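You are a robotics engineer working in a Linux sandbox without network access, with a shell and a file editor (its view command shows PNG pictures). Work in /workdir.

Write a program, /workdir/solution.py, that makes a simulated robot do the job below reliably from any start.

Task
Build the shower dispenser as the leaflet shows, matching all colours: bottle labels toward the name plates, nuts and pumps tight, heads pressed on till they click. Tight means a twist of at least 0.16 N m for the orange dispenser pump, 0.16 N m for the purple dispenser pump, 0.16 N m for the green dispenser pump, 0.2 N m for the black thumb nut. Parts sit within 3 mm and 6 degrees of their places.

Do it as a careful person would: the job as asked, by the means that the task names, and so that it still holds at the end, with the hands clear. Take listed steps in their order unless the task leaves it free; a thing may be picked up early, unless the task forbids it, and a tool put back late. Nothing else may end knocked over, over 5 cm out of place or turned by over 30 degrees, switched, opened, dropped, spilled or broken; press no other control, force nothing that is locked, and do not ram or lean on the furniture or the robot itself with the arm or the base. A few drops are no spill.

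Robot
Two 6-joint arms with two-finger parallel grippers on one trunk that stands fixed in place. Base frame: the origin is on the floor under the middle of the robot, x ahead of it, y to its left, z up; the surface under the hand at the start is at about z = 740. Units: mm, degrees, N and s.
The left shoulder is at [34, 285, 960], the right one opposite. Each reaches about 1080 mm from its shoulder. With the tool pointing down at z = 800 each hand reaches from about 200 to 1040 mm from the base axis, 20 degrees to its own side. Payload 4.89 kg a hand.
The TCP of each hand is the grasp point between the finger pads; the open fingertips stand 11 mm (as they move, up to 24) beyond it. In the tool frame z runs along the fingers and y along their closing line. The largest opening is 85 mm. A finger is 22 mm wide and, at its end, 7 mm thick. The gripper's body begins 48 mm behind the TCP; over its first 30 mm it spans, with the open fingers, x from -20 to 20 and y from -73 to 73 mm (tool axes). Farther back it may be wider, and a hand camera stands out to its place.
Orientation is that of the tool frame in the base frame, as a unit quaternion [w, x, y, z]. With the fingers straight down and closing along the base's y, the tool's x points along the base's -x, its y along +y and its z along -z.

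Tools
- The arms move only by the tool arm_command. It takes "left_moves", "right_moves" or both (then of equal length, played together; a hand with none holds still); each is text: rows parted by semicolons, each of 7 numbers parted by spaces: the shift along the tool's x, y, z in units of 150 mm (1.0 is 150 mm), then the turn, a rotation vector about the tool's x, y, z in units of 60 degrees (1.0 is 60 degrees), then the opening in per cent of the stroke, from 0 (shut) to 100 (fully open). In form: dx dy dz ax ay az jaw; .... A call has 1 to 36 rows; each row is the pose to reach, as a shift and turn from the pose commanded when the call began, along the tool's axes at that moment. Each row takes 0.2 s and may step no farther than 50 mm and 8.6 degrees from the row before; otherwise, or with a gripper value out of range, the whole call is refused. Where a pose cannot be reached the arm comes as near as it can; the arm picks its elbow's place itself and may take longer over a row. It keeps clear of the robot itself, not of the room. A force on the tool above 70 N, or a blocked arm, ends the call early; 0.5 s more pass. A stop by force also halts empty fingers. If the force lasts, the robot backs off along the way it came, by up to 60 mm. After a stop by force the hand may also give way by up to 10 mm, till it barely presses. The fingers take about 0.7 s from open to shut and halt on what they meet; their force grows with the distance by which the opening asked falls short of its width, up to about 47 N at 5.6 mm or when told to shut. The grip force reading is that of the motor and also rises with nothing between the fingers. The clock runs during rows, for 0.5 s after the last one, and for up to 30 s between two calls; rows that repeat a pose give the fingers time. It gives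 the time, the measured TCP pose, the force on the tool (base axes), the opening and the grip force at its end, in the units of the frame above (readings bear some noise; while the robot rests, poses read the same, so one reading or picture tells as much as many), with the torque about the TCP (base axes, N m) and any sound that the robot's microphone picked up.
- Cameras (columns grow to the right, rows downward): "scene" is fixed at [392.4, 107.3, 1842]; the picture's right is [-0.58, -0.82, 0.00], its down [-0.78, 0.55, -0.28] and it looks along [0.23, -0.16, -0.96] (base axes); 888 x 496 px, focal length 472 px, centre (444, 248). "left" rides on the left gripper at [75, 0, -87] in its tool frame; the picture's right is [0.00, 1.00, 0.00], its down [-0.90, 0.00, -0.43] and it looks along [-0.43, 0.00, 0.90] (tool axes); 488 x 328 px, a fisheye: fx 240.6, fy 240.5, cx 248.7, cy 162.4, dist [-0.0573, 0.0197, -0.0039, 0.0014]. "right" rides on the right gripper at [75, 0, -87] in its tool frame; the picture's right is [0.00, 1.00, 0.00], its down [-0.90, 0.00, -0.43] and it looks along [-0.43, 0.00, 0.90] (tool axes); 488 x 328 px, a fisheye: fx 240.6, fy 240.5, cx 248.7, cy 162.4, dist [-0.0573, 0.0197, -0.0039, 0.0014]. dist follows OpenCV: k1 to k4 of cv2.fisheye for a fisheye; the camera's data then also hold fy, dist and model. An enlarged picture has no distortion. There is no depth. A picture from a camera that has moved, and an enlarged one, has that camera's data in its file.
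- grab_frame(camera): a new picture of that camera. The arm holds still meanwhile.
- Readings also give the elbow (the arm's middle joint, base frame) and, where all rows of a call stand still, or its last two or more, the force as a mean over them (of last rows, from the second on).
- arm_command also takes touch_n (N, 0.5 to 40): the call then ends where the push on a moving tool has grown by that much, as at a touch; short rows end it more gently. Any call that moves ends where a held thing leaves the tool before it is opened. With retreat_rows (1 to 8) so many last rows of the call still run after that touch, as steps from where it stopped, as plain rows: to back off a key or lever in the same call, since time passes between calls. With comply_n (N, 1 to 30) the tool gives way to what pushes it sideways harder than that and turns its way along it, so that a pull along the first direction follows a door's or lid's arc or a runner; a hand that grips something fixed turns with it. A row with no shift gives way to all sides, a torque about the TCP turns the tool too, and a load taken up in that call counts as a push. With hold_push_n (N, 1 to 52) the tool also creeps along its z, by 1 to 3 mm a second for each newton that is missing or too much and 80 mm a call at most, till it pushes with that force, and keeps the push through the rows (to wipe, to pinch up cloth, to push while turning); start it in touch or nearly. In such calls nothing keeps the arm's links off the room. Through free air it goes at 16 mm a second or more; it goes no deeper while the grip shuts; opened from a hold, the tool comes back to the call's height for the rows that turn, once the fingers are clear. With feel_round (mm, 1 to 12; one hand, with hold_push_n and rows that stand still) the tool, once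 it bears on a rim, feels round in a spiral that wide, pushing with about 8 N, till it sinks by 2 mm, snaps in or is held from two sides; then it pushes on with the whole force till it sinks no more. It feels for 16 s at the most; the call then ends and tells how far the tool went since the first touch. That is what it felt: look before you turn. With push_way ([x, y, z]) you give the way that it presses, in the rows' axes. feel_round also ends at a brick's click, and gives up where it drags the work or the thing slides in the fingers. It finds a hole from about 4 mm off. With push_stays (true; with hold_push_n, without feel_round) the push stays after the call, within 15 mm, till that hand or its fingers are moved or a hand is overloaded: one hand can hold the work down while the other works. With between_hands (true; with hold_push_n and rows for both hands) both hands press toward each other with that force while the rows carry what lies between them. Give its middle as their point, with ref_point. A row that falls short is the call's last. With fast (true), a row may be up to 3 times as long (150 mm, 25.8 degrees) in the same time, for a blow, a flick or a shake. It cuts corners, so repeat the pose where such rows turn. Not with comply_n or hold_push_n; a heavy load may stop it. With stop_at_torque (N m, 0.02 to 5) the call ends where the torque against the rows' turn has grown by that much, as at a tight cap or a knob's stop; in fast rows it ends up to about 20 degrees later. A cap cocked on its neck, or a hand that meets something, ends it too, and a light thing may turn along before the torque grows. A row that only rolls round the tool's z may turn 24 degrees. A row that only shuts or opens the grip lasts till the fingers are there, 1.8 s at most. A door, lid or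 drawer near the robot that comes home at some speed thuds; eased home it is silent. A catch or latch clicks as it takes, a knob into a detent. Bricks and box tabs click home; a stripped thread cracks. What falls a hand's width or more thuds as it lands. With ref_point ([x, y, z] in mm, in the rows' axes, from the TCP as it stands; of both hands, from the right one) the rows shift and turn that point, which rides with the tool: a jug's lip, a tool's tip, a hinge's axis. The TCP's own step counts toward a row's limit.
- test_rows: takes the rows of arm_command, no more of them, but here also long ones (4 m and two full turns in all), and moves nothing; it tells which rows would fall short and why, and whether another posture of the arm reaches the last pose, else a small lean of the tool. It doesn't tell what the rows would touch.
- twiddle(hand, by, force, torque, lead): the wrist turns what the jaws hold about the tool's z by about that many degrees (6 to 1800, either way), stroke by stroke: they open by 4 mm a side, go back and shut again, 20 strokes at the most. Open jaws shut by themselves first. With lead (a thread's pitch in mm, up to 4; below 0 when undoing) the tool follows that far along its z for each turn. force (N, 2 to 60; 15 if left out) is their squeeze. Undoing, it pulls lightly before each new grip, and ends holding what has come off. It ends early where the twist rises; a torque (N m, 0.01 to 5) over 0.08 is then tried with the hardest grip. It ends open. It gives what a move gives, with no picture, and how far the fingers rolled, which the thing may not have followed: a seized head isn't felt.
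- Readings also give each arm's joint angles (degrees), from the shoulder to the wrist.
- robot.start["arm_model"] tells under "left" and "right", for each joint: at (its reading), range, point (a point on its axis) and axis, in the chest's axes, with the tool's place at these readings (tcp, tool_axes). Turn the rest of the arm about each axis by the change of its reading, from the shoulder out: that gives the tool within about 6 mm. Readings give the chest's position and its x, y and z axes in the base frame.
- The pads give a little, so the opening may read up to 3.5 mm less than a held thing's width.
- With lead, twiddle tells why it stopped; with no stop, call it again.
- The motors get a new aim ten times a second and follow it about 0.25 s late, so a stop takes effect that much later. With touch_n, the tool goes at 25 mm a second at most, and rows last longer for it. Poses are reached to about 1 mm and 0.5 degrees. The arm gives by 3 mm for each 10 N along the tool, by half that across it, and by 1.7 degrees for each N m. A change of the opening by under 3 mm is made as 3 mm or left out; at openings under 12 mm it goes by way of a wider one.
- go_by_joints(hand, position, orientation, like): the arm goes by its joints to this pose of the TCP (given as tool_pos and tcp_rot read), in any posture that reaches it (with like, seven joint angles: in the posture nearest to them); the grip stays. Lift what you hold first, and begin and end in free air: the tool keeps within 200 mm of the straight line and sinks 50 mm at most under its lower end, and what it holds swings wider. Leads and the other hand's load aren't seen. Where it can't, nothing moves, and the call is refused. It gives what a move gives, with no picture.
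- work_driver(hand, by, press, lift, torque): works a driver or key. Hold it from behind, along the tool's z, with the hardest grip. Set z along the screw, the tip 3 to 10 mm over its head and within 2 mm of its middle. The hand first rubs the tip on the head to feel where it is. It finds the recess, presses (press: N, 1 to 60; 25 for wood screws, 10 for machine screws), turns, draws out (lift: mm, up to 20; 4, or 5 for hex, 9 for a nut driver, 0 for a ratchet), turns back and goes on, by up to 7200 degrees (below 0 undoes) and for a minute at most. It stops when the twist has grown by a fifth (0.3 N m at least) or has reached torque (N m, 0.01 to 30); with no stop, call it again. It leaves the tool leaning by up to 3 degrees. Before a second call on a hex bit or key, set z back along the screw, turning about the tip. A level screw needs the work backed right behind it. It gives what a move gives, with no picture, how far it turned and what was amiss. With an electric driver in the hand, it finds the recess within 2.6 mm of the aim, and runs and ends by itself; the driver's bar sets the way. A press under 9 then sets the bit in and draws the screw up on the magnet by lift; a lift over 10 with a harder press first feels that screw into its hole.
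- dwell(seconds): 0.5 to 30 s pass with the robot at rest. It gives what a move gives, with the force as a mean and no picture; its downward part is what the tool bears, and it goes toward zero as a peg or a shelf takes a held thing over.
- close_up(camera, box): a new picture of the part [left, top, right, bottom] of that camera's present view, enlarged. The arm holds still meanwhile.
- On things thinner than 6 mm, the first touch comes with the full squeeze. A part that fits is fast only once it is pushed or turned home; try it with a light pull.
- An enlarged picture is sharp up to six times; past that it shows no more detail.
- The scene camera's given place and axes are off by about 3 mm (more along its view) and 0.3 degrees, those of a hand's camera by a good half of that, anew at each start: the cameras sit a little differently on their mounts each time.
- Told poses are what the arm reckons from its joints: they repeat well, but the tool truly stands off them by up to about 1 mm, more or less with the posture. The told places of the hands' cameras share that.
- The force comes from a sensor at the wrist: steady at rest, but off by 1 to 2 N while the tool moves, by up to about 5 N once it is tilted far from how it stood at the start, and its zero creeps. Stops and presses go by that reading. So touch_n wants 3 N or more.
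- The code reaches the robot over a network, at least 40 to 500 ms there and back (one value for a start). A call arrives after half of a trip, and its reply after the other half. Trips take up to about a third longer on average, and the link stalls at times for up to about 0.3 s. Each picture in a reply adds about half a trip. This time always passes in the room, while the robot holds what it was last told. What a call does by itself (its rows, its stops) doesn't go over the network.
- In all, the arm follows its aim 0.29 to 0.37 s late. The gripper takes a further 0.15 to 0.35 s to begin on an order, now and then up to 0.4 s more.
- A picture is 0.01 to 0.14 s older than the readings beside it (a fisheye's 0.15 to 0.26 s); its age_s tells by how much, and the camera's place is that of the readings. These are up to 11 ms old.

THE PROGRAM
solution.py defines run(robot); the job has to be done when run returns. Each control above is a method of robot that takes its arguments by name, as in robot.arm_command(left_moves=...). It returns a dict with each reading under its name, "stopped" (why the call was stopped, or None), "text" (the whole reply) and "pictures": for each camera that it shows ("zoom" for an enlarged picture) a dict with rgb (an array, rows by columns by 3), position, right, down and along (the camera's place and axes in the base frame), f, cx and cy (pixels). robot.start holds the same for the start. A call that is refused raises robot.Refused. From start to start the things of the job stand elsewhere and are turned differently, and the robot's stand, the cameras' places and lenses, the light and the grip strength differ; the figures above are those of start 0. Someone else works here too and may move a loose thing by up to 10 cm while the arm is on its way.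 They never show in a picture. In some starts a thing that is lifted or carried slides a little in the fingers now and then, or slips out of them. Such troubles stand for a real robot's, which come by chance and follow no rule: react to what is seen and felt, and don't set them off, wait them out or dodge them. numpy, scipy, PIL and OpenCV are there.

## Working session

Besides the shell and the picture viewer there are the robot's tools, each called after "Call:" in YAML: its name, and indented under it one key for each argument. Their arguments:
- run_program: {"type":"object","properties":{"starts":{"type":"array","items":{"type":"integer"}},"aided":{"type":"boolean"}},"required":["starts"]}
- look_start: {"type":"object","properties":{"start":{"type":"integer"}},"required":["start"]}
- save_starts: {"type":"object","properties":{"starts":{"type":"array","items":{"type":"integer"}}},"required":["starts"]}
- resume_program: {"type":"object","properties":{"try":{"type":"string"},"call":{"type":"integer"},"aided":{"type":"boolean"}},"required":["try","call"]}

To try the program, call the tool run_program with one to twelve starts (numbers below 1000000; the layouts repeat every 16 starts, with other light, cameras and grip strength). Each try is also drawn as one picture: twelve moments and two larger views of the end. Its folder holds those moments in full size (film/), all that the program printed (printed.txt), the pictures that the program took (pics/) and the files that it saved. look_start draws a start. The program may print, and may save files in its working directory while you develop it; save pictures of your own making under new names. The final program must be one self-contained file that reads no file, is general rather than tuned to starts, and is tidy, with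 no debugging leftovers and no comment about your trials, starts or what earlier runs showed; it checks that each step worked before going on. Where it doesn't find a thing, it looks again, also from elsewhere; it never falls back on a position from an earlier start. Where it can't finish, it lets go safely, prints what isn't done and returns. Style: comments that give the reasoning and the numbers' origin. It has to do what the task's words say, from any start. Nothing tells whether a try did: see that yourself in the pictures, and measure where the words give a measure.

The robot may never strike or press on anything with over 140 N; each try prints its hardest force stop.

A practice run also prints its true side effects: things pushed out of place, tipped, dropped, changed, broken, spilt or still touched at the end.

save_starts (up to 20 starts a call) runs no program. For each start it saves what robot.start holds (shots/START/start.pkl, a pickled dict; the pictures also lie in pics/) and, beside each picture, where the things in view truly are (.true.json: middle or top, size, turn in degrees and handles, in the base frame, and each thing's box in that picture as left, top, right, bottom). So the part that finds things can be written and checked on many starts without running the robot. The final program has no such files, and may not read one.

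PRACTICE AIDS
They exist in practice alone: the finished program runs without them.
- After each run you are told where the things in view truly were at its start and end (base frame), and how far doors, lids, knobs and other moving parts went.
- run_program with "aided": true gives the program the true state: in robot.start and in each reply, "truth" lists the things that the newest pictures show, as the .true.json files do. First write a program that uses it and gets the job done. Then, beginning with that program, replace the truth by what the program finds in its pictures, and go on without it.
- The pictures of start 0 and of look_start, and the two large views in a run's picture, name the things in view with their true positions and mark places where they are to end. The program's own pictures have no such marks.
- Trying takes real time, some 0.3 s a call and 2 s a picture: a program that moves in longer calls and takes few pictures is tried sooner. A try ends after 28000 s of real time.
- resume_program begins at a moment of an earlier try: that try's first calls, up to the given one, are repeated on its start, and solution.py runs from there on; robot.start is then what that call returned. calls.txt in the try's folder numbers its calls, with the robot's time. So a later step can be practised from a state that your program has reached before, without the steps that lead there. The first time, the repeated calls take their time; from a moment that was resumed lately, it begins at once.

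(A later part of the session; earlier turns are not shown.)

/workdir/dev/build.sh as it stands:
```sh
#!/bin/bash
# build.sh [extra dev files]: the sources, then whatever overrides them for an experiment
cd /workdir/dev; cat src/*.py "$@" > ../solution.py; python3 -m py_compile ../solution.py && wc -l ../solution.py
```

```bash
cd /workdir/dev; cat src/60_bench.py
```

```text
# ---------------------------------------------------------------------------------------------
# The bench: what is where, and the looking that it takes to know
# ---------------------------------------------------------------------------------------------

KIT = {(shape, colour): 1 for shape in (BOTTLE, PUMP, HEAD) for colour in COLOURS}
KIT.update({(SPACER, None): 2, (BAR, None): 1, (NUT, "black"): 2})
HOLDERS = {SPACER: PEGS_AT, BAR: [BAR_AT], PUMP: RACK_SEATS}
TABLE_HEIGHT = 740.0  # as described; the hand cameras measure it
# Places high over the table, and forward leans, from which the left hand looks for the board.
LOOKOUTS = [((480, 150, 1230), 17), ((540, 60, 1200), 5)]

# Tool poses over the board for the left hand, mirrored for the right: x, y, z, yaw and lean.
# A step sideways shows how its camera is turned, a turn how it is shifted, and a lean how far
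# forward it sits.
CALIBRATION_POSES = [((-130, 90, 210), 0, (0, 0, 0)), ((-130, -70, 210), 0, (0, 0, 0)),
                     ((-140, 40, 210), -90, (0, 0, 0)), ((30, 40, 210), -90, (0, 0, 0)),
                     ((30, -30, 210), 90, (0, 0, 0)), ((-140, -30, 210), 90, (0, 0, 0)),
                     ((-130, 0, 180), 90, (0, -30, 0)), ((0, 130, 190), 0, (-30, 0, 0))]
# Wide views: two that cover a half of the table, then those that see behind the rack, into the
# far corners and past whatever stands in the way.
SURVEY_POSES = [((-10, 150, 340), 0, (0, 12, 0)), ((-10, 400, 340), 0, (0, 12, 0))]
FURTHER_POSES = [((190, 290, 250), 0, (0, 0, 0)), ((-60, 0, 280), 0, (0, 0, 0)),
                 ((150, 430, 260), 90, (15, 0, 0)), ((-80, 430, 280), 0, (25, 0, 0)),
                 ((120, 60, 230), 0, (0, -10, 0)), ((-160, 270, 230), 0, (0, -15, 0)),
                 ((220, 420, 260), 0, (10, -20, 0))]


def ball(points, radius):
    """The points, each with six more at a distance round it."""
    return (points[..., None, :] + radius * np.vstack([np.eye(3), -np.eye(3), np.zeros(3)])).reshape(-1, 3)


class Bench:
    def __init__(self, robot):
        self.robot = robot
        self.arms = [Arm(robot, "left"), Arm(robot, "right")]
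        self.board = self.leaflet = self.bracket = self.colours = None
        self.loose, self.fitted = [], {}
        self.scene_camera = Camera()
        self.notes = []  # earlier pictures of the table, each with its camera and the map of its time

    # -- The map ------------------------------------------------------------------------------

    @property
    def floor(self):
        return self.board[2, 3]

    def ground(self):
        return [Thing(BOARD, self.board), Thing(TABLE, self.board)]

    def others(self, without=None):
        things = [Thing(WOODWORK, self.board), Thing(WALLS, self.board), self.leaflet, self.bracket,
                  *self.loose, *self.fitted.values()]
        return [thing for thing in things if thing is not without]

    def of_kind(self, shape, colour):
        return [t for t in self.loose if t.shape is shape and t.colour == colour]

    def missing(self):
        known = collections.Counter((t.shape, t.colour) for t in [*self.loose, *self.fitted.values()])
        return [kind for kind, count in KIT.items() if known[kind] < count]

    def replace(self, old, new):
        self.loose = [t for t in self.loose if t is not old] + ([new] if new else [])
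        return new

    # -- Getting about ------------------------------------------------------------------------

    @staticmethod
    def parking(arm):
        """High, beside the trunk: out of the other arm's way and of the scene camera's."""
        return tool_down((330, 370 * arm.sign, 1100))

    def nearest_arm(self, point):
        return self.arms[int(point[1] < self.board[1, 3])]

    def park(self, arm):
        if norm(arm.T[:3, 3] - self.parking(arm)[:3, 3]) > 20:
            self.travel(arm, self.parking(arm), alone=False)

    def travel(self, arm, goal, opening=FULL_OPEN, load=None, alone=True):
        """Takes the hand to a pose, with the other arm out of the way."""
        if alone:
            self.park(self.arms[arm is self.arms[0]])
        way = self.way_to(arm, goal, opening, load)
        if way is None and arm.way_in:  # out of a tight spot by the way it came
            back, arm.way_in = arm.way_in[::-1], []
            arm.go(*back)
            way = self.way_to(arm, goal, opening, load)
        if way is None:
            arm.mishaps.append(goal)
            raise Trouble(f"no way for the {arm.side} arm")
        arm.way_in = []
        if load is None:
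            arm.go(*way, opening=opening)
            arm.way_in = way[-2:]
        else:  # a load stays up, to be let down by touch
            arm.go(*way[:-1])
            arm.way_in = way[-2:-1]

    def way_to(self, arm, goal, opening, load):
        """The corners of a clear way, if need be by the parking place; or None."""
        obstacles = Obstacles(self.ground() + self.others())
        openings = (arm.width, opening if load is None else arm.width)
        for stops in ([goal], [self.parking(arm), goal]):
            legs = [route(arm, obstacles, self.floor, a, b, openings, load) for a, b in zip([arm.T] + stops, stops)]
            if all(legs):
                return [T for _, corners in legs for T in corners]
        return None

    def go_over_board(self, arm, place, yaw, lean):
        """Takes the hand to a stance over the board, drawn in toward the shoulder if out of reach."""
        mirror, obstacles = vec(1, arm.sign, 1), Obstacles(self.others())
        T = self.board @ tool_down(mirror * place, yaw * arm.sign, mirror * lean * arm.sign)
        inward = 20 * unit(vec(1, 1, 0) * (apply(self.board, (-400, 200 * arm.sign, 0)) - T[:3, 3]))
        for _ in range(12):
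            if arm.reaches(T) and min(obstacles.hand_gap(T, FULL_OPEN), obstacles.arm_gap(arm, T)) > 20:
                break
            T = shifted(T, inward)
        self.travel(arm, T)

    def viewpoint(self, arm, points, screens, earlier, facing):
        """A tool pose from which the camera sees some points unhidden, and from a new side."""
        middle = (points.min(0) + points.max(0)) / 2
        radius = np.linalg.norm(points - middle, axis=1).max()
        obstacles = Obstacles(self.ground() + self.others())
        screens = [t for t in screens if Obstacles([t]).gaps(middle[None], 250.0)[0] < 250]
        points, spread = points[::len(points) // 40 + 1], min(13, 3 + radius / 8)
        yaw_now = yaw_and_lean(arm.T)[0]

        def sides():
            for azimuth, zenith in itertools.product(range(0, 360, 30), (15, 28, 42, 58)):
                way = turn(azimuth * Z) @ turn(zenith * Y) @ Z
                # The fingertips are 100 mm under the camera, and are to clear a standing bottle.
                eye = middle + way * max(175 + 1.6 * radius, (self.floor + 245 - middle[2]) / way[2])
                apart = min([norm(swing(way, unit(e - middle))) for e in earlier] + [50])
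                yield (0.3 * abs(zenith - 28) + (50 - apart)
                       + (0 if facing is None else 200 * max(0, 0.45 - way @ facing))), eye

        def sight_lines(eye):
            entry = np.min([t.entry(eye, points - eye) for t in screens] + [np.full(len(points), np.inf)], 0)
            yield 100 * np.mean(entry < 0.99) + 15 * np.mean(np.isfinite(entry)), eye

        def stances(eye):
            way = unit(middle - eye)
            for yaw, lean in itertools.product(range(-135, 136, 45), (0, 0.5, 1)):
                R = tool_down(eye, yaw, lean * swing(-Z, way))[:3, :3]
                x, y, z = way @ R
                ahead, aside = np.degrees(np.arctan2([-x, abs(y)], z))
                T = pose(eye - R @ CAMERA[:3, 3], R)
                # Between -13 and 37 degrees from the tool's axis no finger is in the picture.
                if -12 + spread < ahead < 37 - spread and aside < 33 and arm.reaches(T):
                    effort = abs(yaw - yaw_now) / 12 + norm(T[:3, 3] - arm.T[:3, 3]) / 50 + 14 * lean
                    yield effort + arm.dislike(T), T

        def has_room(T):
            if min(obstacles.hand_gap(T, FULL_OPEN), obstacles.arm_gap(arm, T)) > 18:
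                yield 0, T

        T = cheapest(sides(), sight_lines, stances, has_room, patience=300)
        if T is None:
            raise Trouble("no place to look from")
        return T

    def study(self, arm, points, subject=None, earlier=(), count=2, facing=None):
        """Adds close views of some points, which belong to the subject if that is on the map."""
        views, screens = list(earlier), self.others(subject)
        for _ in range(count):
            self.travel(arm, self.viewpoint(arm, points, screens, [v.eye for v in views], facing))
            views.append(arm.look(ball(points, 28)).behind(screens, self.ground()))
        return views

    def overview(self):
        """The scene camera's picture, with the arms out of its way."""
        for arm in self.arms:
            self.park(arm)
        picture = self.robot.grab_frame(camera="scene")["pictures"]["scene"]
        return View(picture, self.scene_camera, [thing for arm in self.arms for thing in arm.outline()])

    def take_note(self, thing):
        """Keeps a record of how things stand before one is moved, to tell where it went if lost.

        A parked arm may hide it from the scene camera, and bare metal has no colour to go by.
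        """
        views = ([] if thing.colour else self.wide_views()) + [self.overview()]
        self.notes += [(view.picture, view.camera, self.others()) for view in views]

    # -- First bearings -----------------------------------------------------------------------

    def take_bearings(self):
        """Finds the board, the leaflet and the bracket, and learns the cameras' errors."""
        for arm in self.arms:
            arm.go(at_height(arm.T, max(arm.T[2, 3], 1040)), self.parking(arm), opening=FULL_OPEN)
        scene = self.overview().behind([])
        views = [scene]
        table = np.array([(x, y, TABLE_HEIGHT) for x in (400, 1100) for y in (-520, 520)])
        for place, lean in LOOKOUTS:
            for arm in self.arms:
                arm.camera.error = np.eye(4)
                arm.go(tool_down(vec(1, arm.sign, 1) * place, 0, -lean * Y))
                views.append(arm.look(table).behind([]))
                arm.go(self.parking(arm))
            try:
                self.board = find_board(views, TABLE_HEIGHT + BOARD_THICK)
                self.leaflet = find_leaflet(views, self.board)
                self.bracket = Thing(BRACKET, self.board @ pose(BRACKET_AT))
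                level = np.mean([self.calibrate(arm) for arm in self.arms])
                break
            except Trouble as trouble:
                print(trouble)
                for arm in self.arms:
                    self.park(arm)
        else:
            raise Trouble("nothing can be done without the bracket")
        self.board, self.bracket = at_height(self.board, level), self.bracket.at(at_height(self.bracket.T, level))
        in_scene = fit(Thing(BOARD, self.board), [scene], ON_TABLE, (12, 9, 6, 5)).T
        self.scene_camera.error = inverse(scene.told) @ self.board @ inverse(in_scene) @ scene.told

    def calibrate(self, arm):
        """Learns a hand camera's errors on the bar and the bracket; gives the board's level."""
        views = []
        for stance in CALIBRATION_POSES:
            self.go_over_board(arm, *stance)
            corners = [(x, y, z) for x, z in ((-135, 20), (95, 0), (45, 125)) for y in (-140, 140)]
            views.append(arm.look(apply(self.board, corners)).behind([]))
        both = Thing(Shape([BOARD.blocks[0]], [BAR.marks + BAR_AT, BRACKET.marks + BRACKET_AT], slice(0)), self.board)
        both = fit(slide(both, views, (24, 24, 0), 2)[0], views, LEVEL, (5, 4, 3))
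        bar, bracket = Thing(BAR, both.T @ pose(BAR_AT)), Thing(BRACKET, both.T @ pose(BRACKET_AT))
        bar, = calibrate([bar], views, arm.camera, (4, 3, 2, 1.5))
        bracket = slide(bracket.at(at_height(bracket.T, bar.T[2, 3] - BAR_AT[2])), views, (4, 4, 0), 0.5)[0]
        bar, bracket = calibrate([bar, bracket], views, arm.camera, (1.5, 1.2, 1, 1, 1))
        if support(bracket, views) < 0.5:
            raise Trouble("the bracket is not to be seen")
        self.bracket, self.board = bracket, bracket.T @ pose(-BRACKET_AT)
        bare = apply(self.board, [(x, y, 0) for x in range(-60, -10, 5) for y in range(-120, 121, 10)])
        arm.camera.tint = np.median(np.vstack([sample(v.chroma, v.project(bare)[None])[0] for v in views]), axis=0)
        self.colours = plate_colours(bracket, views[0])
        return self.floor

    # -- Finding parts ------------------------------------------------------------------------

    def at_rest(self, thing, views):
        """Sets a thing exactly upright, if it is nearly so on the board, the table or its holder."""
        T = thing.T
        if thing.shape in (SPACER, BAR) and T[2, 2] < 0:  # these are the same either way up
            T = T @ pose(2 * thing.shape.bulk, turn(180 * Y))
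        levels = self.floor + vec(0, -BOARD_THICK, *[at[2] for at in HOLDERS.get(thing.shape, [])])
        level = levels[np.abs(levels - T[2, 3]).argmin()]
        if tilt_of(T) > 4 or abs(level - T[2, 3]) > 3.5:
            return thing.at(T)
        return fit(thing.at(upright((*T[:2, 3], level), yaw_of(T))), views, ON_TABLE, (1.5, 1, 1))

    def measure(self, arm, thing):
        """Looks closely at a loose thing and updates the map; None if it is not there."""
        views = self.study(arm, thing.points, thing)
        found = None
        if not thing.colour or self.in_holder(thing):
            guess = fit(slide(thing, views, (6, 6, 0), 1.0)[0], views, FREE, CLOSING_IN[2:])
            found = guess if plain_to_see(guess, views) else None
        found = found or recognise(thing.shape, thing.colour, views, thing.middle, self.ground() + self.others(thing))
        found = self.replace(thing, found and self.at_rest(found, views))
        if found and found.shape is BOTTLE:
            found = self.replace(found, self.turned_to_label(arm, found, views))
        return found

    def in_holder(self, thing):
        return any(norm(apply(self.board, at) - thing.T[:3, 3]) < 8 for at in HOLDERS.get(thing.shape, []))

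    def on_bracket(self, thing):
        return bool(np.all(abs(apply(inverse(self.bracket.T), thing.middle)[:2]) < (35, 125)))

    def turned_to_label(self, arm, bottle, views):
        """The same bottle, with its frame's x on the side that bears the label."""
        for attempt in range(4):
            signs = label_signs(bottle, views)
            open_sides = [k for k in range(4) if signs[k] is None]
            best = max(range(4), key=lambda k: signs[k] or 0)
            if (signs[best] or 0) > 0.2 or len(open_sides) == 1:
                quarter = best if (signs[best] or 0) > 0.2 else open_sides[0]
                return bottle.at(bottle.T @ upright((0, 0, 0), 90 * quarter))
            normals = [bottle.T[:3, :3] @ turn(90 * k * Z) @ X for k in open_sides or range(4)]
            normals = [n for n in normals if n[2] > -0.7]
            views = self.study(arm, bottle.points, bottle, views, 1, normals[attempt % len(normals)])
        raise Trouble(f"the {bottle.colour} bottle's label is not to be seen")

    def wide_view(self, arm, stance):
        self.go_over_board(arm, *stance)
        corners = [(x, y, 350) for x in (-300, 140) for y in (-230, 230)]
        return arm.look(apply(arm.T, corners))

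    def wide_views(self):
        return [self.wide_view(arm, stance) for arm in self.arms[::-1] for stance in SURVEY_POSES]

    def table_in(self, view):
        """A mask of the table, short of its edges and the walls' shadows."""
        x, y, _ = np.moveaxis(apply(inverse(self.board), view.on_level(view.pixels(), self.floor - BOARD_THICK)), 2, 0)
        return (x > TABLE_FRONT + 6) & (x < 500) & (abs(y) < TABLE_SIDE - 40) & ~view.draw(view.hand, 5)

    def sightings(self, view):
        """Patches of colour on the table that no known thing explains: (area, colour, point)."""
        scale = float(view.scale(view.on_level(view.centre, self.floor)))
        found = []
        for colour in sorted({colour for _, colour in self.missing() if colour}):
            alike = [t for t in self.others() if t.shape is not WALLS and (
                colour == "black" or t.colour == colour or t.shape is LEAFLET_ROOM
                or t.shape is (WOODWORK if colour == "orange" else None))]
            plates = [] if len(self.fitted) > 5 else [Thing(Shape(BRACKET.blocks[3:4]), self.bracket.T)]
            unexplained = (view.paint(colour, scale) > 0.5) & ~view.draw(alike + plates, 3 + 3 * scale)
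            for uv, area, mask in blobs(unexplained & self.table_in(view), scale):
                point = view.on_level(uv, self.floor + (45 if area > 1500 else 5))
                merit = nut_likeness(view, mask, point) if colour == "black" else area - 60
                found.append((merit, colour, point))
        return found

    def examine(self, kinds, point, radius, hint=None):
        """Looks closely at a sighting: (thing, its support) if it is a new part of these kinds."""
        try:
            views = self.study(self.nearest_arm(point), ball(point, radius))
        except Trouble as trouble:
            print("passing over a sighting:", trouble)
            return None, 0.0
        for shape, colour in kinds:
            thing = recognise(shape, colour, views, point, self.ground() + self.others(), hint)
            if thing and all(norm(thing.middle - t.middle) > 12 for t in [*self.loose, *self.fitted.values()]):
                return self.at_rest(thing, views), support(thing, views)
        return None, 0.0

    def check_holders(self, views):
        """Puts on the map the spacers, bar and pumps that are in their holders."""
        for shape, places in HOLDERS.items():
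            for place in places:
                T = self.board @ pose(place)
                colours = [colour for s, colour in self.missing() if s is shape]
                if not colours or any(norm(t.T[:3, 3] - T[:3, 3]) < 15 for t in self.loose):
                    continue
                if shape is PUMP:
                    paints = {c: max(paint_on(Thing(PUMP, T, c), v) or 0 for v in views) for c in COLOURS}
                    # The rack's wood has something of orange, so the other colours go first.
                    colour = max(paints, key=lambda c: paints[c] * (0.3 if c == "orange" else 1))
                    if colour not in colours:
                        continue
                self.loose.append(Thing(shape, T, colour if shape is PUMP else None))
                if self.notes:  # by now it may well be empty
                    self.measure(self.nearest_arm(T[:3, 3]), self.loose[-1])

    def follow_colours(self, views):
        """Examines what these views show of the missing parts, the largest first."""
        for thing in self.loose:
            paints = [paint_on(thing, v.behind(self.others(thing))) for v in views if thing.colour]
            if max((p for p in paints if p is not None), default=1) < 0.1:
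                self.replace(thing, None)
        tried = []
        while True:
            fresh = [s for view in views for s in self.sightings(view)
                     if s[0] > 0 and all(s[1] != colour or norm(s[2] - point) > 25 for colour, point in tried)]
            if not fresh:
                return
            merit, colour, point = max(fresh, key=lambda s: s[0])
            tried.append((colour, point))
            kinds = [(shape, colour) for shape in (BOTTLE, NUT, HEAD, PUMP) if (shape, colour) in self.missing()]
            self.replace(None, self.examine(kinds, point, 65 if merit > 1500 else 25)[0])

    def changes(self, view, shape, colour):
        """Where a view shows the table different than it was, from the latest note back.

        Gives points, each with a hint. A pixel's noise is up to 7 %, a soft shadow up to 20 %.
        """
        known = self.others()
        view = view.behind(known, self.ground())
        scale, table = float(view.scale(self.board[:3, 3])), self.table_in(view)
        for picture, camera, things in self.notes[::-1]:
            if camera is not view.camera or norm(view.told[:3, 3] - picture["position"]) > 5:
                continue
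            # The part may well lie across its old place, so that is left in.
            moved = [t for these, those in ((known, things), (things, known)) for t in these
                     if all(u.shape is not t.shape or norm(u.middle - t.middle) > 5 for u in those)
                     and (these is known or (t.shape, t.colour) != (shape, colour))]
            change = view.changes(View(picture, camera), self.floor) * table * ~view.draw(moved, 5 * scale)
            patches = [b for b in blobs(change > 0.07, scale, 8) if b[1] > 150 and change[b[2]].max() > 0.2]
            for uv, _, mask in sorted(patches, key=lambda b: -b[1]):
                close = np.linalg.norm(view.pixels() - uv, axis=2) < (shape.radius + 30) * scale
                yield view.eye + view.ray(uv) * (np.median(view.depth[mask]) - 8), ([view], [(change > 0.07) & close])

    def follow_changes(self, shape, colour, views):
        """Seeks a part where the table has changed, at up to five new places a view.

        The bracket's edges can pass for bare metal, but with a support under 0.6.
        """
        best, most, tried = None, 0.0, []
        for view in views:
            fresh = (c for c in self.changes(view, shape, colour) if all(norm(c[0] - p) > 25 for p in tried))
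            for point, hint in itertools.islice(fresh, 5):
                tried.append(point)
                best, most = max((best, most), self.examine([(shape, colour)], point, shape.radius + 8, hint),
                                 key=lambda find: find[1])
                if most > (0 if colour else 0.62):
                    return self.replace(None, best)
        return self.replace(None, best)

    def survey(self, wanted):
        """Looks the table over; goes on in further ways while a wanted kind is missing."""
        views = self.wide_views()
        self.check_holders(views)
        self.follow_colours(views)
        for kind in wanted:
            if self.notes and kind in self.missing():
                self.follow_changes(*kind, [self.overview(), *views])
        for stance, arm in itertools.product(FURTHER_POSES, self.arms[::-1]):
            if any(colour and (shape, colour) in self.missing() for shape, colour in wanted):
                self.follow_colours([self.wide_view(arm, stance)])

    def locate(self, shape, colour, near):
        """The loose part of a kind that is nearest to a point, freshly measured."""
        for searched in (False, False, True):
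            if not self.of_kind(shape, colour):
                self.survey([(shape, colour)])
                searched = True
            thing = min(self.of_kind(shape, colour), key=lambda t: norm(t.middle - near), default=None)
            thing = thing and self.measure(self.nearest_arm(thing.middle), thing)
            if thing:
                return thing
            if searched:
                break
        raise Trouble("it is not to be found")
```

```bash
cd /workdir/dev; ./build.sh spy.py hooks.py
```

```text
2537 ../solution.py
```

Call:
run_program:
  starts: [104,107,99,101,112,113,114,118,121,125,126,127]
  aided: true

```text
start 104: the program ran to its end; ended at 1966 s after 607 calls; force stops 0; side effects: none; picture: runs/026_start104/film.png
truly, at the start (base frame, mm): orange dispenser bottle middle [695.0, 305.0, 809.0], turned -90.0 degrees; purple dispenser bottle middle [643.0, 428.0, 809.0], turned -150.0 degrees; green dispenser bottle middle [445.0, 322.0, 809.0], turned 158.0 degrees; dispenser spacer tube middle [585.0, 420.0, 796.0], turned -90.0 degrees; dispenser spacer tube middle [585.0, 340.0, 796.0], turned -90.0 degrees; dispenser lock bar middle [490.0, 110.0, 765.0], turned -90.0 degrees; orange dispenser pump middle [695.0, -170.0, 809.0], turned -90.0 degrees; orange pump head middle [632.0, -185.0, 758.0], turned -25.0 degrees; purple dispenser pump middle [695.0, -236.0, 809.0], turned -90.0 degrees; purple pump head middle [747.0, -134.0, 758.0], turned 90.0 degrees; green dispenser pump middle [695.0, -104.0, 809.0], turned -90.0 degrees; green pump head middle [470.0, -267.0, 758.0], turned -8.0 degrees; black thumb nut middle [631.0, 349.0, 756.0], turned -46.0 degrees; black thumb nut middle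 [548.0, -296.0, 752.0], turned 175.0 degrees; dispenser parts board middle [585.0, 110.0, 782.0], turned -90.0 degrees; dispenser bracket middle [630.0, 110.0, 809.0], turned -90.0 degrees
truly, at the end (base frame, mm): orange dispenser bottle middle [631.0, 168.0, 814.0], turned -89.0 degrees; purple dispenser bottle middle [631.0, 110.0, 814.0], turned -90.0 degrees; green dispenser bottle middle [630.0, 52.0, 814.0], turned -89.0 degrees; dispenser spacer tube middle [631.0, 214.0, 801.0], turned -37.0 degrees; dispenser spacer tube middle [631.0, 6.0, 801.0], turned -161.0 degrees; dispenser lock bar middle [631.0, 109.0, 853.0], turned -90.0 degrees; orange dispenser pump middle [631.0, 168.0, 846.0], turned -53.0 degrees; orange pump head middle [624.0, 168.0, 897.0], turned -90.0 degrees; purple dispenser pump middle [631.0, 110.0, 846.0], turned -82.0 degrees; purple pump head middle [624.0, 111.0, 897.0], turned -90.0 degrees; green dispenser pump middle [630.0, 52.0, 846.0], turned -83.0 degrees; green pump head middle [623.0, 52.0, 897.0], turned -90.0 degrees; black thumb nut middle [631.0, 214.0, 864.0], turned -72.0 degrees; black thumb nut middle [630.0, 6.0, 864.0], turned 63.0 degrees
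The dispenser is built.
clock 1966.2 calls 607

start 107: the program ran to its end; ended at 1857 s after 600 calls; force stops 0; side effects: none; picture: runs/026_start107/film.png
truly, at the start (base frame, mm): orange dispenser bottle middle [685.0, 213.0, 809.0], turned 106.0 degrees; purple dispenser bottle middle [693.0, 297.0, 809.0], turned -165.0 degrees; green dispenser bottle middle [548.0, 346.0, 809.0], turned 139.0 degrees; dispenser spacer tube middle [635.0, 320.0, 796.0], turned -90.0 degrees; dispenser spacer tube middle [635.0, 240.0, 796.0], turned -90.0 degrees; dispenser lock bar middle [540.0, 10.0, 765.0], turned -90.0 degrees; orange dispenser pump middle [745.0, -270.0, 809.0], turned -90.0 degrees; orange pump head middle [558.0, -326.0, 758.0], turned -159.0 degrees; purple dispenser pump middle [745.0, -336.0, 809.0], turned -90.0 degrees; purple pump head middle [488.0, -209.0, 758.0], turned 83.0 degrees; green dispenser pump middle [745.0, -204.0, 809.0], turned -90.0 degrees; green pump head middle [717.0, -422.0, 749.0], turned 146.0 degrees; black thumb nut middle [586.0, 269.0, 756.0], turned 33.0 degrees; black thumb nut middle [618.0, -354.0, 756.0], turned -93.0 degrees; dispenser bracket middle [680.0, 10.0, 809.0], turned -90.0 degrees; dispenser parts board middle [635.0, 10.0, 782.0], turned -90.0 degrees
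truly, at the end (base frame, mm): orange dispenser bottle middle [681.0, 69.0, 814.0], turned -89.0 degrees; purple dispenser bottle middle [681.0, 10.0, 814.0], turned -88.0 degrees; green dispenser bottle middle [681.0, -48.0, 814.0], turned -89.0 degrees; dispenser spacer tube middle [680.0, 114.0, 801.0], turned -156.0 degrees; dispenser spacer tube middle [681.0, -93.0, 801.0], turned -144.0 degrees; dispenser lock bar middle [681.0, 10.0, 853.0], turned -90.0 degrees; orange dispenser pump middle [681.0, 69.0, 846.0], turned -55.0 degrees; orange pump head middle [674.0, 69.0, 897.0], turned -91.0 degrees; purple dispenser pump middle [681.0, 10.0, 846.0], turned -92.0 degrees; purple pump head middle [673.0, 10.0, 897.0], turned -90.0 degrees; green dispenser pump middle [681.0, -48.0, 846.0], turned -72.0 degrees; green pump head middle [674.0, -47.0, 897.0], turned -90.0 degrees; black thumb nut middle [681.0, 114.0, 864.0], turned 39.0 degrees; black thumb nut middle [681.0, -94.0, 864.0], turned -124.0 degrees
orange bottle: the left arm did not arrive: stopped in row 5 (left hand): the held thing left the tool; the commanded pose is now the measured one
purple head: it stands -0.0 mm high, turned by -15 and tilted by 0 degrees
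The dispenser is built.
clock 1857.4 calls 600

start 99: the program ran to its end; ended at 1775 s after 558 calls; force stops 0; side effects: none; picture: runs/026_start99/film.png
truly, at the start (base frame, mm): orange dispenser bottle middle [688.0, 261.0, 809.0], turned -11.0 degrees; purple dispenser bottle middle [722.0, 520.0, 762.0], turned 125.0 degrees; green dispenser bottle middle [784.0, 381.0, 809.0], turned 43.0 degrees; dispenser spacer tube middle [635.0, 370.0, 796.0], turned -90.0 degrees; dispenser spacer tube middle [635.0, 290.0, 796.0], turned -90.0 degrees; dispenser lock bar middle [540.0, 60.0, 765.0], turned -90.0 degrees; orange dispenser pump middle [745.0, -220.0, 809.0], turned -90.0 degrees; orange pump head middle [586.0, -279.0, 758.0], turned 139.0 degrees; purple dispenser pump middle [745.0, -286.0, 809.0], turned -90.0 degrees; purple pump head middle [474.0, 27.0, 758.0], turned 27.0 degrees; green dispenser pump middle [745.0, -154.0, 809.0], turned -90.0 degrees; green pump head middle [657.0, -371.0, 749.0], turned -136.0 degrees; black thumb nut middle [508.0, 394.0, 756.0], turned 82.0 degrees; black thumb nut middle [647.0, -186.0, 756.0], turned -1.0 degrees; dispenser parts board middle [635.0, 60.0, 782.0], turned -90.0 degrees; dispenser bracket middle [680.0, 60.0, 809.0], turned -90.0 degrees
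truly, at the end (base frame, mm): orange dispenser bottle middle [680.0, 118.0, 814.0], turned -89.0 degrees; purple dispenser bottle middle [680.0, 60.0, 814.0], turned -89.0 degrees; green dispenser bottle middle [680.0, 2.0, 814.0], turned -89.0 degrees; dispenser spacer tube middle [681.0, 164.0, 801.0], turned -140.0 degrees; dispenser spacer tube middle [679.0, -44.0, 801.0], turned -144.0 degrees; dispenser lock bar middle [680.0, 59.0, 853.0], turned -90.0 degrees; orange dispenser pump middle [680.0, 118.0, 846.0], turned -48.0 degrees; orange pump head middle [673.0, 118.0, 897.0], turned -89.0 degrees; purple dispenser pump middle [680.0, 60.0, 846.0], turned -63.0 degrees; purple pump head middle [673.0, 60.0, 897.0], turned -91.0 degrees; green dispenser pump middle [680.0, 2.0, 846.0], turned -83.0 degrees; green pump head middle [673.0, 2.0, 897.0], turned -90.0 degrees; black thumb nut middle [680.0, 164.0, 864.0], turned 54.0 degrees; black thumb nut middle [680.0, -44.0, 864.0], turned -37.0 degrees
The dispenser is built.
clock 1774.6 calls 558

start 101: the program ran to its end; ended at 1957 s after 578 calls; force stops 0; side effects: none; picture: runs/026_start101/film.png
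truly, at the start (base frame, mm): orange dispenser bottle middle [629.0, 196.0, 809.0], turned -172.0 degrees; purple dispenser bottle middle [655.0, 339.0, 809.0], turned 52.0 degrees; green dispenser bottle middle [791.0, 281.0, 809.0], turned 116.0 degrees; dispenser spacer tube middle [735.0, 320.0, 796.0], turned -90.0 degrees; dispenser spacer tube middle [735.0, 240.0, 796.0], turned -90.0 degrees; dispenser lock bar middle [640.0, 10.0, 765.0], turned -90.0 degrees; orange dispenser pump middle [845.0, -270.0, 809.0], turned -90.0 degrees; orange pump head middle [704.0, -330.0, 758.0], turned -90.0 degrees; purple dispenser pump middle [845.0, -336.0, 809.0], turned -90.0 degrees; purple pump head middle [566.0, -41.0, 749.0], turned 60.0 degrees; green dispenser pump middle [845.0, -204.0, 809.0], turned -90.0 degrees; green pump head middle [631.0, -236.0, 758.0], turned 140.0 degrees; black thumb nut middle [555.0, 282.0, 752.0], turned -83.0 degrees; black thumb nut middle [653.0, -319.0, 756.0], turned -81.0 degrees; dispenser parts board middle [735.0, 10.0, 782.0], turned -90.0 degrees; dispenser bracket middle [780.0, 10.0, 809.0], turned -90.0 degrees
truly, at the end (base frame, mm): orange dispenser bottle middle [780.0, 69.0, 814.0], turned -89.0 degrees; purple dispenser bottle middle [780.0, 11.0, 814.0], turned -89.0 degrees; green dispenser bottle middle [780.0, -47.0, 814.0], turned -89.0 degrees; dispenser spacer tube middle [779.0, 114.0, 801.0], turned -157.0 degrees; dispenser spacer tube middle [780.0, -93.0, 801.0], turned -146.0 degrees; dispenser lock bar middle [780.0, 10.0, 853.0], turned -90.0 degrees; orange dispenser pump middle [780.0, 69.0, 846.0], turned -67.0 degrees; orange pump head middle [773.0, 69.0, 897.0], turned -90.0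 degrees; purple dispenser pump middle [780.0, 11.0, 846.0], turned -93.0 degrees; purple pump head middle [772.0, 11.0, 897.0], turned -89.0 degrees; green dispenser pump middle [780.0, -47.0, 846.0], turned -64.0 degrees; green pump head middle [773.0, -47.0, 896.0], turned -90.0 degrees; black thumb nut middle [780.0, 115.0, 864.0], turned -178.0 degrees; black thumb nut middle [780.0, -93.0, 864.0], turned -79.0 degrees
left nut: no way for the left arm
The dispenser is built.
clock 1956.9 calls 578

start 112: the program ran to its end; ended at 1896 s after 632 calls; force stops 0; side effects: none; picture: runs/026_start112/film.png
truly, at the start (base frame, mm): orange dispenser bottle middle [531.0, 77.0, 809.0], turned 67.0 degrees; purple dispenser bottle middle [601.0, 291.0, 809.0], turned 132.0 degrees; green dispenser bottle middle [471.0, 197.0, 809.0], turned -111.0 degrees; dispenser spacer tube middle [635.0, 220.0, 796.0], turned -90.0 degrees; dispenser spacer tube middle [635.0, 140.0, 796.0], turned -90.0 degrees; dispenser lock bar middle [540.0, -90.0, 765.0], turned -90.0 degrees; orange dispenser pump middle [745.0, -370.0, 809.0], turned -90.0 degrees; orange pump head middle [744.0, -524.0, 749.0], turned -120.0 degrees; purple dispenser pump middle [745.0, -436.0, 809.0], turned -90.0 degrees; purple pump head middle [786.0, -338.0, 758.0], turned -176.0 degrees; green dispenser pump middle [745.0, -304.0, 809.0], turned -90.0 degrees; green pump head middle [610.0, -343.0, 758.0], turned -95.0 degrees; black thumb nut middle [463.0, 23.0, 752.0], turned 31.0 degrees; black thumb nut middle [544.0, -446.0, 756.0], turned 134.0 degrees; dispenser parts board middle [635.0, -90.0, 782.0], turned -90.0 degrees; dispenser bracket middle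 [680.0, -90.0, 809.0], turned -90.0 degrees
truly, at the end (base frame, mm): orange dispenser bottle middle [681.0, -32.0, 814.0], turned -89.0 degrees; purple dispenser bottle middle [680.0, -90.0, 814.0], turned -89.0 degrees; green dispenser bottle middle [680.0, -148.0, 814.0], turned -89.0 degrees; dispenser spacer tube middle [680.0, 14.0, 801.0], turned -154.0 degrees; dispenser spacer tube middle [680.0, -194.0, 801.0], turned -67.0 degrees; dispenser lock bar middle [681.0, -90.0, 853.0], turned -90.0 degrees; orange dispenser pump middle [681.0, -32.0, 846.0], turned -78.0 degrees; orange pump head middle [674.0, -32.0, 896.0], turned -90.0 degrees; purple dispenser pump middle [680.0, -90.0, 846.0], turned -97.0 degrees; purple pump head middle [673.0, -90.0, 897.0], turned -90.0 degrees; green dispenser pump middle [680.0, -148.0, 846.0], turned -78.0 degrees; green pump head middle [673.0, -148.0, 897.0], turned -90.0 degrees; black thumb nut middle [680.0, -194.0, 864.0], turned -10.0 degrees; black thumb nut middle [681.0, 14.0, 864.0], turned 129.0 degrees
right nut: it is no longer there
The dispenser is built.
clock 1895.6 calls 632

start 113: the program ran to its end; ended at 1732 s after 612 calls; force stops 0; side effects: none; picture: runs/026_start113/film.png
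truly, at the start (base frame, mm): orange dispenser bottle middle [599.0, 127.0, 809.0], turned 138.0 degrees; purple dispenser bottle middle [506.0, 232.0, 809.0], turned -9.0 degrees; green dispenser bottle middle [553.0, 303.0, 809.0], turned -14.0 degrees; dispenser spacer tube middle [635.0, 270.0, 796.0], turned -90.0 degrees; dispenser spacer tube middle [635.0, 190.0, 796.0], turned -90.0 degrees; dispenser lock bar middle [540.0, -40.0, 765.0], turned -90.0 degrees; orange dispenser pump middle [745.0, -320.0, 809.0], turned -90.0 degrees; orange pump head middle [694.0, -377.0, 758.0], turned 25.0 degrees; purple dispenser pump middle [745.0, -386.0, 809.0], turned -90.0 degrees; purple pump head middle [478.0, -313.0, 758.0], turned -79.0 degrees; green dispenser pump middle [745.0, -254.0, 809.0], turned -90.0 degrees; green pump head middle [744.0, -462.0, 749.0], turned 26.0 degrees; black thumb nut middle [689.0, 310.0, 756.0], turned -21.0 degrees; black thumb nut middle [575.0, -355.0, 756.0], turned 167.0 degrees; dispenser parts board middle [635.0, -40.0, 782.0], turned -90.0 degrees; dispenser bracket middle [680.0, -40.0, 809.0], turned -90.0 degrees
truly, at the end (base frame, mm): orange dispenser bottle middle [681.0, 19.0, 814.0], turned -90.0 degrees; purple dispenser bottle middle [681.0, -39.0, 814.0], turned -90.0 degrees; green dispenser bottle middle [680.0, -97.0, 814.0], turned -89.0 degrees; dispenser spacer tube middle [681.0, 65.0, 801.0], turned -141.0 degrees; dispenser spacer tube middle [680.0, -144.0, 801.0], turned -141.0 degrees; dispenser lock bar middle [681.0, -39.0, 853.0], turned -90.0 degrees; orange dispenser pump middle [681.0, 19.0, 846.0], turned -51.0 degrees; orange pump head middle [674.0, 19.0, 897.0], turned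 -90.0 degrees; purple dispenser pump middle [681.0, -39.0, 846.0], turned -64.0 degrees; purple pump head middle [673.0, -39.0, 897.0], turned -90.0 degrees; green dispenser pump middle [680.0, -97.0, 846.0], turned -116.0 degrees; green pump head middle [673.0, -97.0, 897.0], turned -91.0 degrees; black thumb nut middle [681.0, 65.0, 864.0], turned -39.0 degrees; black thumb nut middle [680.0, -143.0, 864.0], turned 172.0 degrees
The dispenser is built.
clock 1732.0 calls 612

start 114: the program ran to its end; ended at 1815 s after 583 calls; force stops 0; side effects: none; picture: runs/026_start114/film.png
truly, at the start (base frame, mm): orange dispenser bottle middle [732.0, 143.0, 809.0], turned 47.0 degrees; purple dispenser bottle middle [484.0, 259.0, 809.0], turned 28.0 degrees; green dispenser bottle middle [554.0, 335.0, 809.0], turned -43.0 degrees; dispenser spacer tube middle [585.0, 270.0, 796.0], turned -90.0 degrees; dispenser spacer tube middle [585.0, 190.0, 796.0], turned -90.0 degrees; dispenser lock bar middle [490.0, -40.0, 765.0], turned -90.0 degrees; orange dispenser pump middle [695.0, -320.0, 809.0], turned -90.0 degrees; orange pump head middle [694.0, -430.0, 758.0], turned 77.0 degrees; purple dispenser pump middle [695.0, -386.0, 809.0], turned -90.0 degrees; purple pump head middle [441.0, -372.0, 758.0], turned 172.0 degrees; green dispenser pump middle [695.0, -254.0, 809.0], turned -90.0 degrees; green pump head middle [542.0, -293.0, 758.0], turned 71.0 degrees; black thumb nut middle [618.0, 310.0, 756.0], turned -7.0 degrees; black thumb nut middle [535.0, -386.0, 756.0], turned 111.0 degrees; dispenser parts board middle [585.0, -40.0, 782.0], turned -90.0 degrees; dispenser bracket middle [630.0, -40.0, 809.0], turned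 -90.0 degrees
truly, at the end (base frame, mm): orange dispenser bottle middle [631.0, 19.0, 814.0], turned -90.0 degrees; purple dispenser bottle middle [630.0, -39.0, 814.0], turned -89.0 degrees; green dispenser bottle middle [630.0, -97.0, 814.0], turned -89.0 degrees; dispenser spacer tube middle [630.0, 65.0, 801.0], turned -144.0 degrees; dispenser spacer tube middle [630.0, -143.0, 801.0], turned -158.0 degrees; dispenser lock bar middle [630.0, -40.0, 853.0], turned -90.0 degrees; orange dispenser pump middle [631.0, 19.0, 846.0], turned -58.0 degrees; orange pump head middle [623.0, 19.0, 897.0], turned -90.0 degrees; purple dispenser pump middle [630.0, -39.0, 846.0], turned -59.0 degrees; purple pump head middle [623.0, -39.0, 897.0], turned -90.0 degrees; green dispenser pump middle [630.0, -97.0, 846.0], turned -53.0 degrees; green pump head middle [623.0, -98.0, 897.0], turned -89.0 degrees; black thumb nut middle [630.0, 64.0, 864.0], turned -41.0 degrees; black thumb nut middle [630.0, -144.0, 864.0], turned 98.0 degrees
The dispenser is built.
clock 1815.0 calls 583

start 118: the program ran to its end; ended at 1700 s after 573 calls; force stops 0; side effects: none; picture: runs/026_start118/film.png
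truly, at the start (base frame, mm): orange dispenser bottle middle [778.0, 121.0, 809.0], turned -90.0 degrees; purple dispenser bottle middle [695.0, 425.0, 762.0], turned 27.0 degrees; green dispenser bottle middle [471.0, 14.0, 809.0], turned 139.0 degrees; dispenser spacer tube middle [635.0, 270.0, 796.0], turned -90.0 degrees; dispenser spacer tube middle [635.0, 190.0, 796.0], turned -90.0 degrees; dispenser lock bar middle [540.0, -40.0, 765.0], turned -90.0 degrees; orange dispenser pump middle [745.0, -320.0, 809.0], turned -90.0 degrees; orange pump head middle [679.0, -364.0, 758.0], turned -135.0 degrees; purple dispenser pump middle [745.0, -386.0, 809.0], turned -90.0 degrees; purple pump head middle [487.0, -381.0, 758.0], turned 127.0 degrees; green dispenser pump middle [745.0, -254.0, 809.0], turned -90.0 degrees; green pump head middle [626.0, -472.0, 749.0], turned 162.0 degrees; black thumb nut middle [767.0, 269.0, 756.0], turned -28.0 degrees; black thumb nut middle [687.0, -285.0, 756.0], turned -174.0 degrees; dispenser bracket middle [680.0, -40.0, 809.0], turned -90.0 degrees; dispenser parts board middle [635.0, -40.0, 782.0], turned -90.0 degrees
truly, at the end (base frame, mm): orange dispenser bottle middle [680.0, 19.0, 814.0], turned -89.0 degrees; purple dispenser bottle middle [680.0, -39.0, 814.0], turned -88.0 degrees; green dispenser bottle middle [680.0, -97.0, 814.0], turned -89.0 degrees; dispenser spacer tube middle [679.0, 64.0, 801.0], turned -144.0 degrees; dispenser spacer tube middle [680.0, -143.0, 801.0], turned -158.0 degrees; dispenser lock bar middle [679.0, -39.0, 853.0], turned -90.0 degrees; orange dispenser pump middle [680.0, 19.0, 846.0], turned -52.0 degrees; orange pump head middle [673.0, 19.0, 897.0], turned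 -90.0 degrees; purple dispenser pump middle [680.0, -39.0, 846.0], turned -67.0 degrees; purple pump head middle [672.0, -39.0, 897.0], turned -89.0 degrees; green dispenser pump middle [680.0, -97.0, 846.0], turned -59.0 degrees; green pump head middle [673.0, -97.0, 897.0], turned -90.0 degrees; black thumb nut middle [680.0, 65.0, 864.0], turned -55.0 degrees; black thumb nut middle [680.0, -143.0, 864.0], turned 172.0 degrees
The dispenser is built.
clock 1699.7 calls 573

start 121: the program ran to its end; ended at 1836 s after 625 calls; force stops 0; side effects: none; picture: runs/026_start121/film.png
truly, at the start (base frame, mm): orange dispenser bottle middle [532.0, 141.0, 809.0], turned 9.0 degrees; purple dispenser bottle middle [817.0, 312.0, 762.0], turned 42.0 degrees; green dispenser bottle middle [502.0, 241.0, 809.0], turned 99.0 degrees; dispenser spacer tube middle [585.0, 270.0, 796.0], turned -90.0 degrees; dispenser spacer tube middle [585.0, 190.0, 796.0], turned -90.0 degrees; dispenser lock bar middle [490.0, -40.0, 765.0], turned -90.0 degrees; orange dispenser pump middle [695.0, -320.0, 809.0], turned -90.0 degrees; orange pump head middle [588.0, -422.0, 758.0], turned -111.0 degrees; purple dispenser pump middle [695.0, -386.0, 809.0], turned -90.0 degrees; purple pump head middle [404.0, -137.0, 749.0], turned -111.0 degrees; green dispenser pump middle [695.0, -254.0, 809.0], turned -90.0 degrees; green pump head middle [489.0, -296.0, 758.0], turned 37.0 degrees; black thumb nut middle [434.0, 164.0, 756.0], turned 9.0 degrees; black thumb nut middle [482.0, -349.0, 756.0], turned -117.0 degrees; dispenser bracket middle [630.0, -40.0, 809.0], turned -90.0 degrees; dispenser parts board middle [585.0, -40.0, 782.0], turned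 -90.0 degrees
truly, at the end (base frame, mm): orange dispenser bottle middle [630.0, 19.0, 814.0], turned -89.0 degrees; purple dispenser bottle middle [630.0, -39.0, 814.0], turned -90.0 degrees; green dispenser bottle middle [630.0, -97.0, 814.0], turned -90.0 degrees; dispenser spacer tube middle [630.0, 64.0, 801.0], turned -154.0 degrees; dispenser spacer tube middle [630.0, -143.0, 801.0], turned -145.0 degrees; dispenser lock bar middle [630.0, -40.0, 853.0], turned -90.0 degrees; orange dispenser pump middle [630.0, 19.0, 846.0], turned -39.0 degrees; orange pump head middle [623.0, 19.0, 897.0], turned -90.0 degrees; purple dispenser pump middle [630.0, -39.0, 846.0], turned -90.0 degrees; purple pump head middle [623.0, -39.0, 897.0], turned -89.0 degrees; green dispenser pump middle [630.0, -97.0, 846.0], turned -56.0 degrees; green pump head middle [623.0, -97.0, 897.0], turned -90.0 degrees; black thumb nut middle [630.0, 65.0, 864.0], turned -1.0 degrees; black thumb nut middle [630.0, -143.0, 864.0], turned -147.0 degrees
purple bottle: the left arm did not arrive: stopped in row 5 (left hand): the held thing left the tool; the commanded pose is now the measured one
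The dispenser is built.
clock 1836.4 calls 625

start 125: the program ran to its end; ended at 1840 s after 590 calls; force stops 0; side effects: none; picture: runs/026_start125/film.png
truly, at the start (base frame, mm): orange dispenser bottle middle [880.0, 132.0, 809.0], turned 35.0 degrees; purple dispenser bottle middle [841.0, 323.0, 809.0], turned 11.0 degrees; green dispenser bottle middle [605.0, 237.0, 809.0], turned 76.0 degrees; dispenser spacer tube middle [735.0, 270.0, 796.0], turned -90.0 degrees; dispenser spacer tube middle [735.0, 190.0, 796.0], turned -90.0 degrees; dispenser lock bar middle [640.0, -40.0, 765.0], turned -90.0 degrees; orange dispenser pump middle [845.0, -320.0, 809.0], turned -90.0 degrees; orange pump head middle [845.0, -480.0, 749.0], turned -47.0 degrees; purple dispenser pump middle [845.0, -386.0, 809.0], turned -90.0 degrees; purple pump head middle [582.0, -156.0, 758.0], turned 134.0 degrees; green dispenser pump middle [845.0, -254.0, 809.0], turned -90.0 degrees; green pump head middle [779.0, -440.0, 749.0], turned 3.0 degrees; black thumb nut middle [666.0, 294.0, 756.0], turned -25.0 degrees; black thumb nut middle [636.0, -370.0, 756.0], turned -48.0 degrees
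truly, at the end (base frame, mm): orange dispenser bottle middle [781.0, 19.0, 814.0], turned -89.0 degrees; purple dispenser bottle middle [781.0, -39.0, 814.0], turned -89.0 degrees; green dispenser bottle middle [781.0, -98.0, 814.0], turned -88.0 degrees; dispenser spacer tube middle [781.0, 65.0, 801.0], turned -157.0 degrees; dispenser spacer tube middle [780.0, -143.0, 801.0], turned -144.0 degrees; dispenser lock bar middle [781.0, -40.0, 853.0], turned -90.0 degrees; orange dispenser pump middle [781.0, 19.0, 846.0], turned -25.0 degrees; orange pump head middle [774.0, 19.0, 897.0], turned -89.0 degrees; purple dispenser pump middle [781.0, -39.0, 846.0], turned -17.0 degrees; purple pump head middle [774.0, -39.0, 897.0], turned -91.0 degrees; green dispenser pump middle [781.0, -98.0, 846.0], turned -64.0 degrees; green pump head middle [773.0, -98.0, 897.0], turned -90.0 degrees; black thumb nut middle [781.0, 64.0, 864.0], turned -86.0 degrees; black thumb nut middle [781.0, -144.0, 864.0], turned -51.0 degrees
green head: it stands -0.0 mm high, turned by -9 and tilted by 0 degrees
The dispenser is built.
clock 1840.1 calls 590

start 126: the program ran to its end; ended at 1901 s after 685 calls; force stops 0; side effects: none; picture: runs/026_start126/film.png
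truly, at the start (base frame, mm): orange dispenser bottle middle [726.0, 143.0, 809.0], turned -80.0 degrees; purple dispenser bottle middle [634.0, 317.0, 809.0], turned 169.0 degrees; green dispenser bottle middle [825.0, 279.0, 762.0], turned 117.0 degrees; dispenser spacer tube middle [585.0, 270.0, 796.0], turned -90.0 degrees; dispenser spacer tube middle [585.0, 190.0, 796.0], turned -90.0 degrees; dispenser lock bar middle [490.0, -40.0, 765.0], turned -90.0 degrees; orange dispenser pump middle [695.0, -320.0, 809.0], turned -90.0 degrees; orange pump head middle [615.0, -327.0, 758.0], turned 93.0 degrees; purple dispenser pump middle [695.0, -386.0, 809.0], turned -90.0 degrees; purple pump head middle [428.0, -265.0, 758.0], turned 160.0 degrees; green dispenser pump middle [695.0, -254.0, 809.0], turned -90.0 degrees; green pump head middle [563.0, -479.0, 749.0], turned -57.0 degrees; black thumb nut middle [627.0, 179.0, 756.0], turned -10.0 degrees; black thumb nut middle [489.0, -273.0, 756.0], turned 117.0 degrees; dispenser bracket middle [630.0, -40.0, 809.0], turned -90.0 degrees; dispenser parts board middle [585.0, -40.0, 782.0], turned -90.0 degrees
truly, at the end (base frame, mm): orange dispenser bottle middle [631.0, 18.0, 814.0], turned -89.0 degrees; purple dispenser bottle middle [630.0, -40.0, 814.0], turned -89.0 degrees; green dispenser bottle middle [630.0, -98.0, 814.0], turned -90.0 degrees; dispenser spacer tube middle [630.0, 64.0, 801.0], turned -161.0 degrees; dispenser spacer tube middle [629.0, -144.0, 801.0], turned -133.0 degrees; dispenser lock bar middle [630.0, -39.0, 853.0], turned -91.0 degrees; orange dispenser pump middle [631.0, 18.0, 846.0], turned -33.0 degrees; orange pump head middle [623.0, 18.0, 897.0], turned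 -89.0 degrees; purple dispenser pump middle [630.0, -40.0, 846.0], turned -64.0 degrees; purple pump head middle [623.0, -40.0, 897.0], turned -90.0 degrees; green dispenser pump middle [630.0, -98.0, 846.0], turned -61.0 degrees; green pump head middle [623.0, -98.0, 897.0], turned -89.0 degrees; black thumb nut middle [630.0, 64.0, 864.0], turned -33.0 degrees; black thumb nut middle [630.0, -144.0, 864.0], turned 101.0 degrees
purple bottle: the left arm did not arrive: stopped in row 13 (left hand): the held thing left the tool; the commanded pose is now the measured one
lock bar: the right arm did not arrive: stopped in row 7 (right hand): the held thing left the tool; the commanded pose is now the measured one
lock bar: the fingers stand at 29.1 mm, not on the part
The dispenser is built.
clock 1901.2 calls 685

start 127: the program ran to its end; ended at 2009 s after 636 calls; force stops 0; side effects: none; picture: runs/026_start127/film.png
truly, at the start (base frame, mm): orange dispenser bottle middle [622.0, 243.0, 809.0], turned 65.0 degrees; purple dispenser bottle middle [619.0, 433.0, 809.0], turned 103.0 degrees; green dispenser bottle middle [784.0, 274.0, 809.0], turned -175.0 degrees; dispenser spacer tube middle [685.0, 370.0, 796.0], turned -90.0 degrees; dispenser spacer tube middle [685.0, 290.0, 796.0], turned -90.0 degrees; dispenser lock bar middle [590.0, 60.0, 765.0], turned -90.0 degrees; orange dispenser pump middle [795.0, -220.0, 809.0], turned -90.0 degrees; orange pump head middle [798.0, -340.0, 749.0], turned -98.0 degrees; purple dispenser pump middle [795.0, -286.0, 809.0], turned -90.0 degrees; purple pump head middle [511.0, 56.0, 749.0], turned 48.0 degrees; green dispenser pump middle [795.0, -154.0, 809.0], turned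 -90.0 degrees; green pump head middle [699.0, -286.0, 758.0], turned -60.0 degrees; black thumb nut middle [510.0, 197.0, 749.0], turned 109.0 degrees; black thumb nut middle [627.0, -175.0, 756.0], turned 18.0 degrees; dispenser parts board middle [685.0, 60.0, 782.0], turned -90.0 degrees; dispenser bracket middle [730.0, 60.0, 809.0], turned -90.0 degrees
truly, at the end (base frame, mm): orange dispenser bottle middle [730.0, 119.0, 814.0], turned -88.0 degrees; purple dispenser bottle middle [730.0, 60.0, 814.0], turned -88.0 degrees; green dispenser bottle middle [731.0, 3.0, 814.0], turned -89.0 degrees; dispenser spacer tube middle [730.0, 164.0, 801.0], turned -125.0 degrees; dispenser spacer tube middle [730.0, -44.0, 801.0], turned -160.0 degrees; dispenser lock bar middle [730.0, 61.0, 853.0], turned -90.0 degrees; orange dispenser pump middle [730.0, 119.0, 846.0], turned -48.0 degrees; orange pump head middle [723.0, 119.0, 897.0], turned -90.0 degrees; purple dispenser pump middle [730.0, 60.0, 846.0], turned -81.0 degrees; purple pump head middle [723.0, 60.0, 897.0], turned -90.0 degrees; green dispenser pump middle [731.0, 3.0, 846.0], turned -58.0 degrees; green pump head middle [723.0, 3.0, 897.0], turned -89.0 degrees; black thumb nut middle [730.0, 164.0, 864.0], turned 101.0 degrees; black thumb nut middle [730.0, -44.0, 864.0], turned -6.0 degrees
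left spacer: the left arm did not arrive: stopped in row 5 (left hand): the held thing left the tool; the commanded pose is now the measured one
The dispenser is built.
clock 2008.6 calls 636
```

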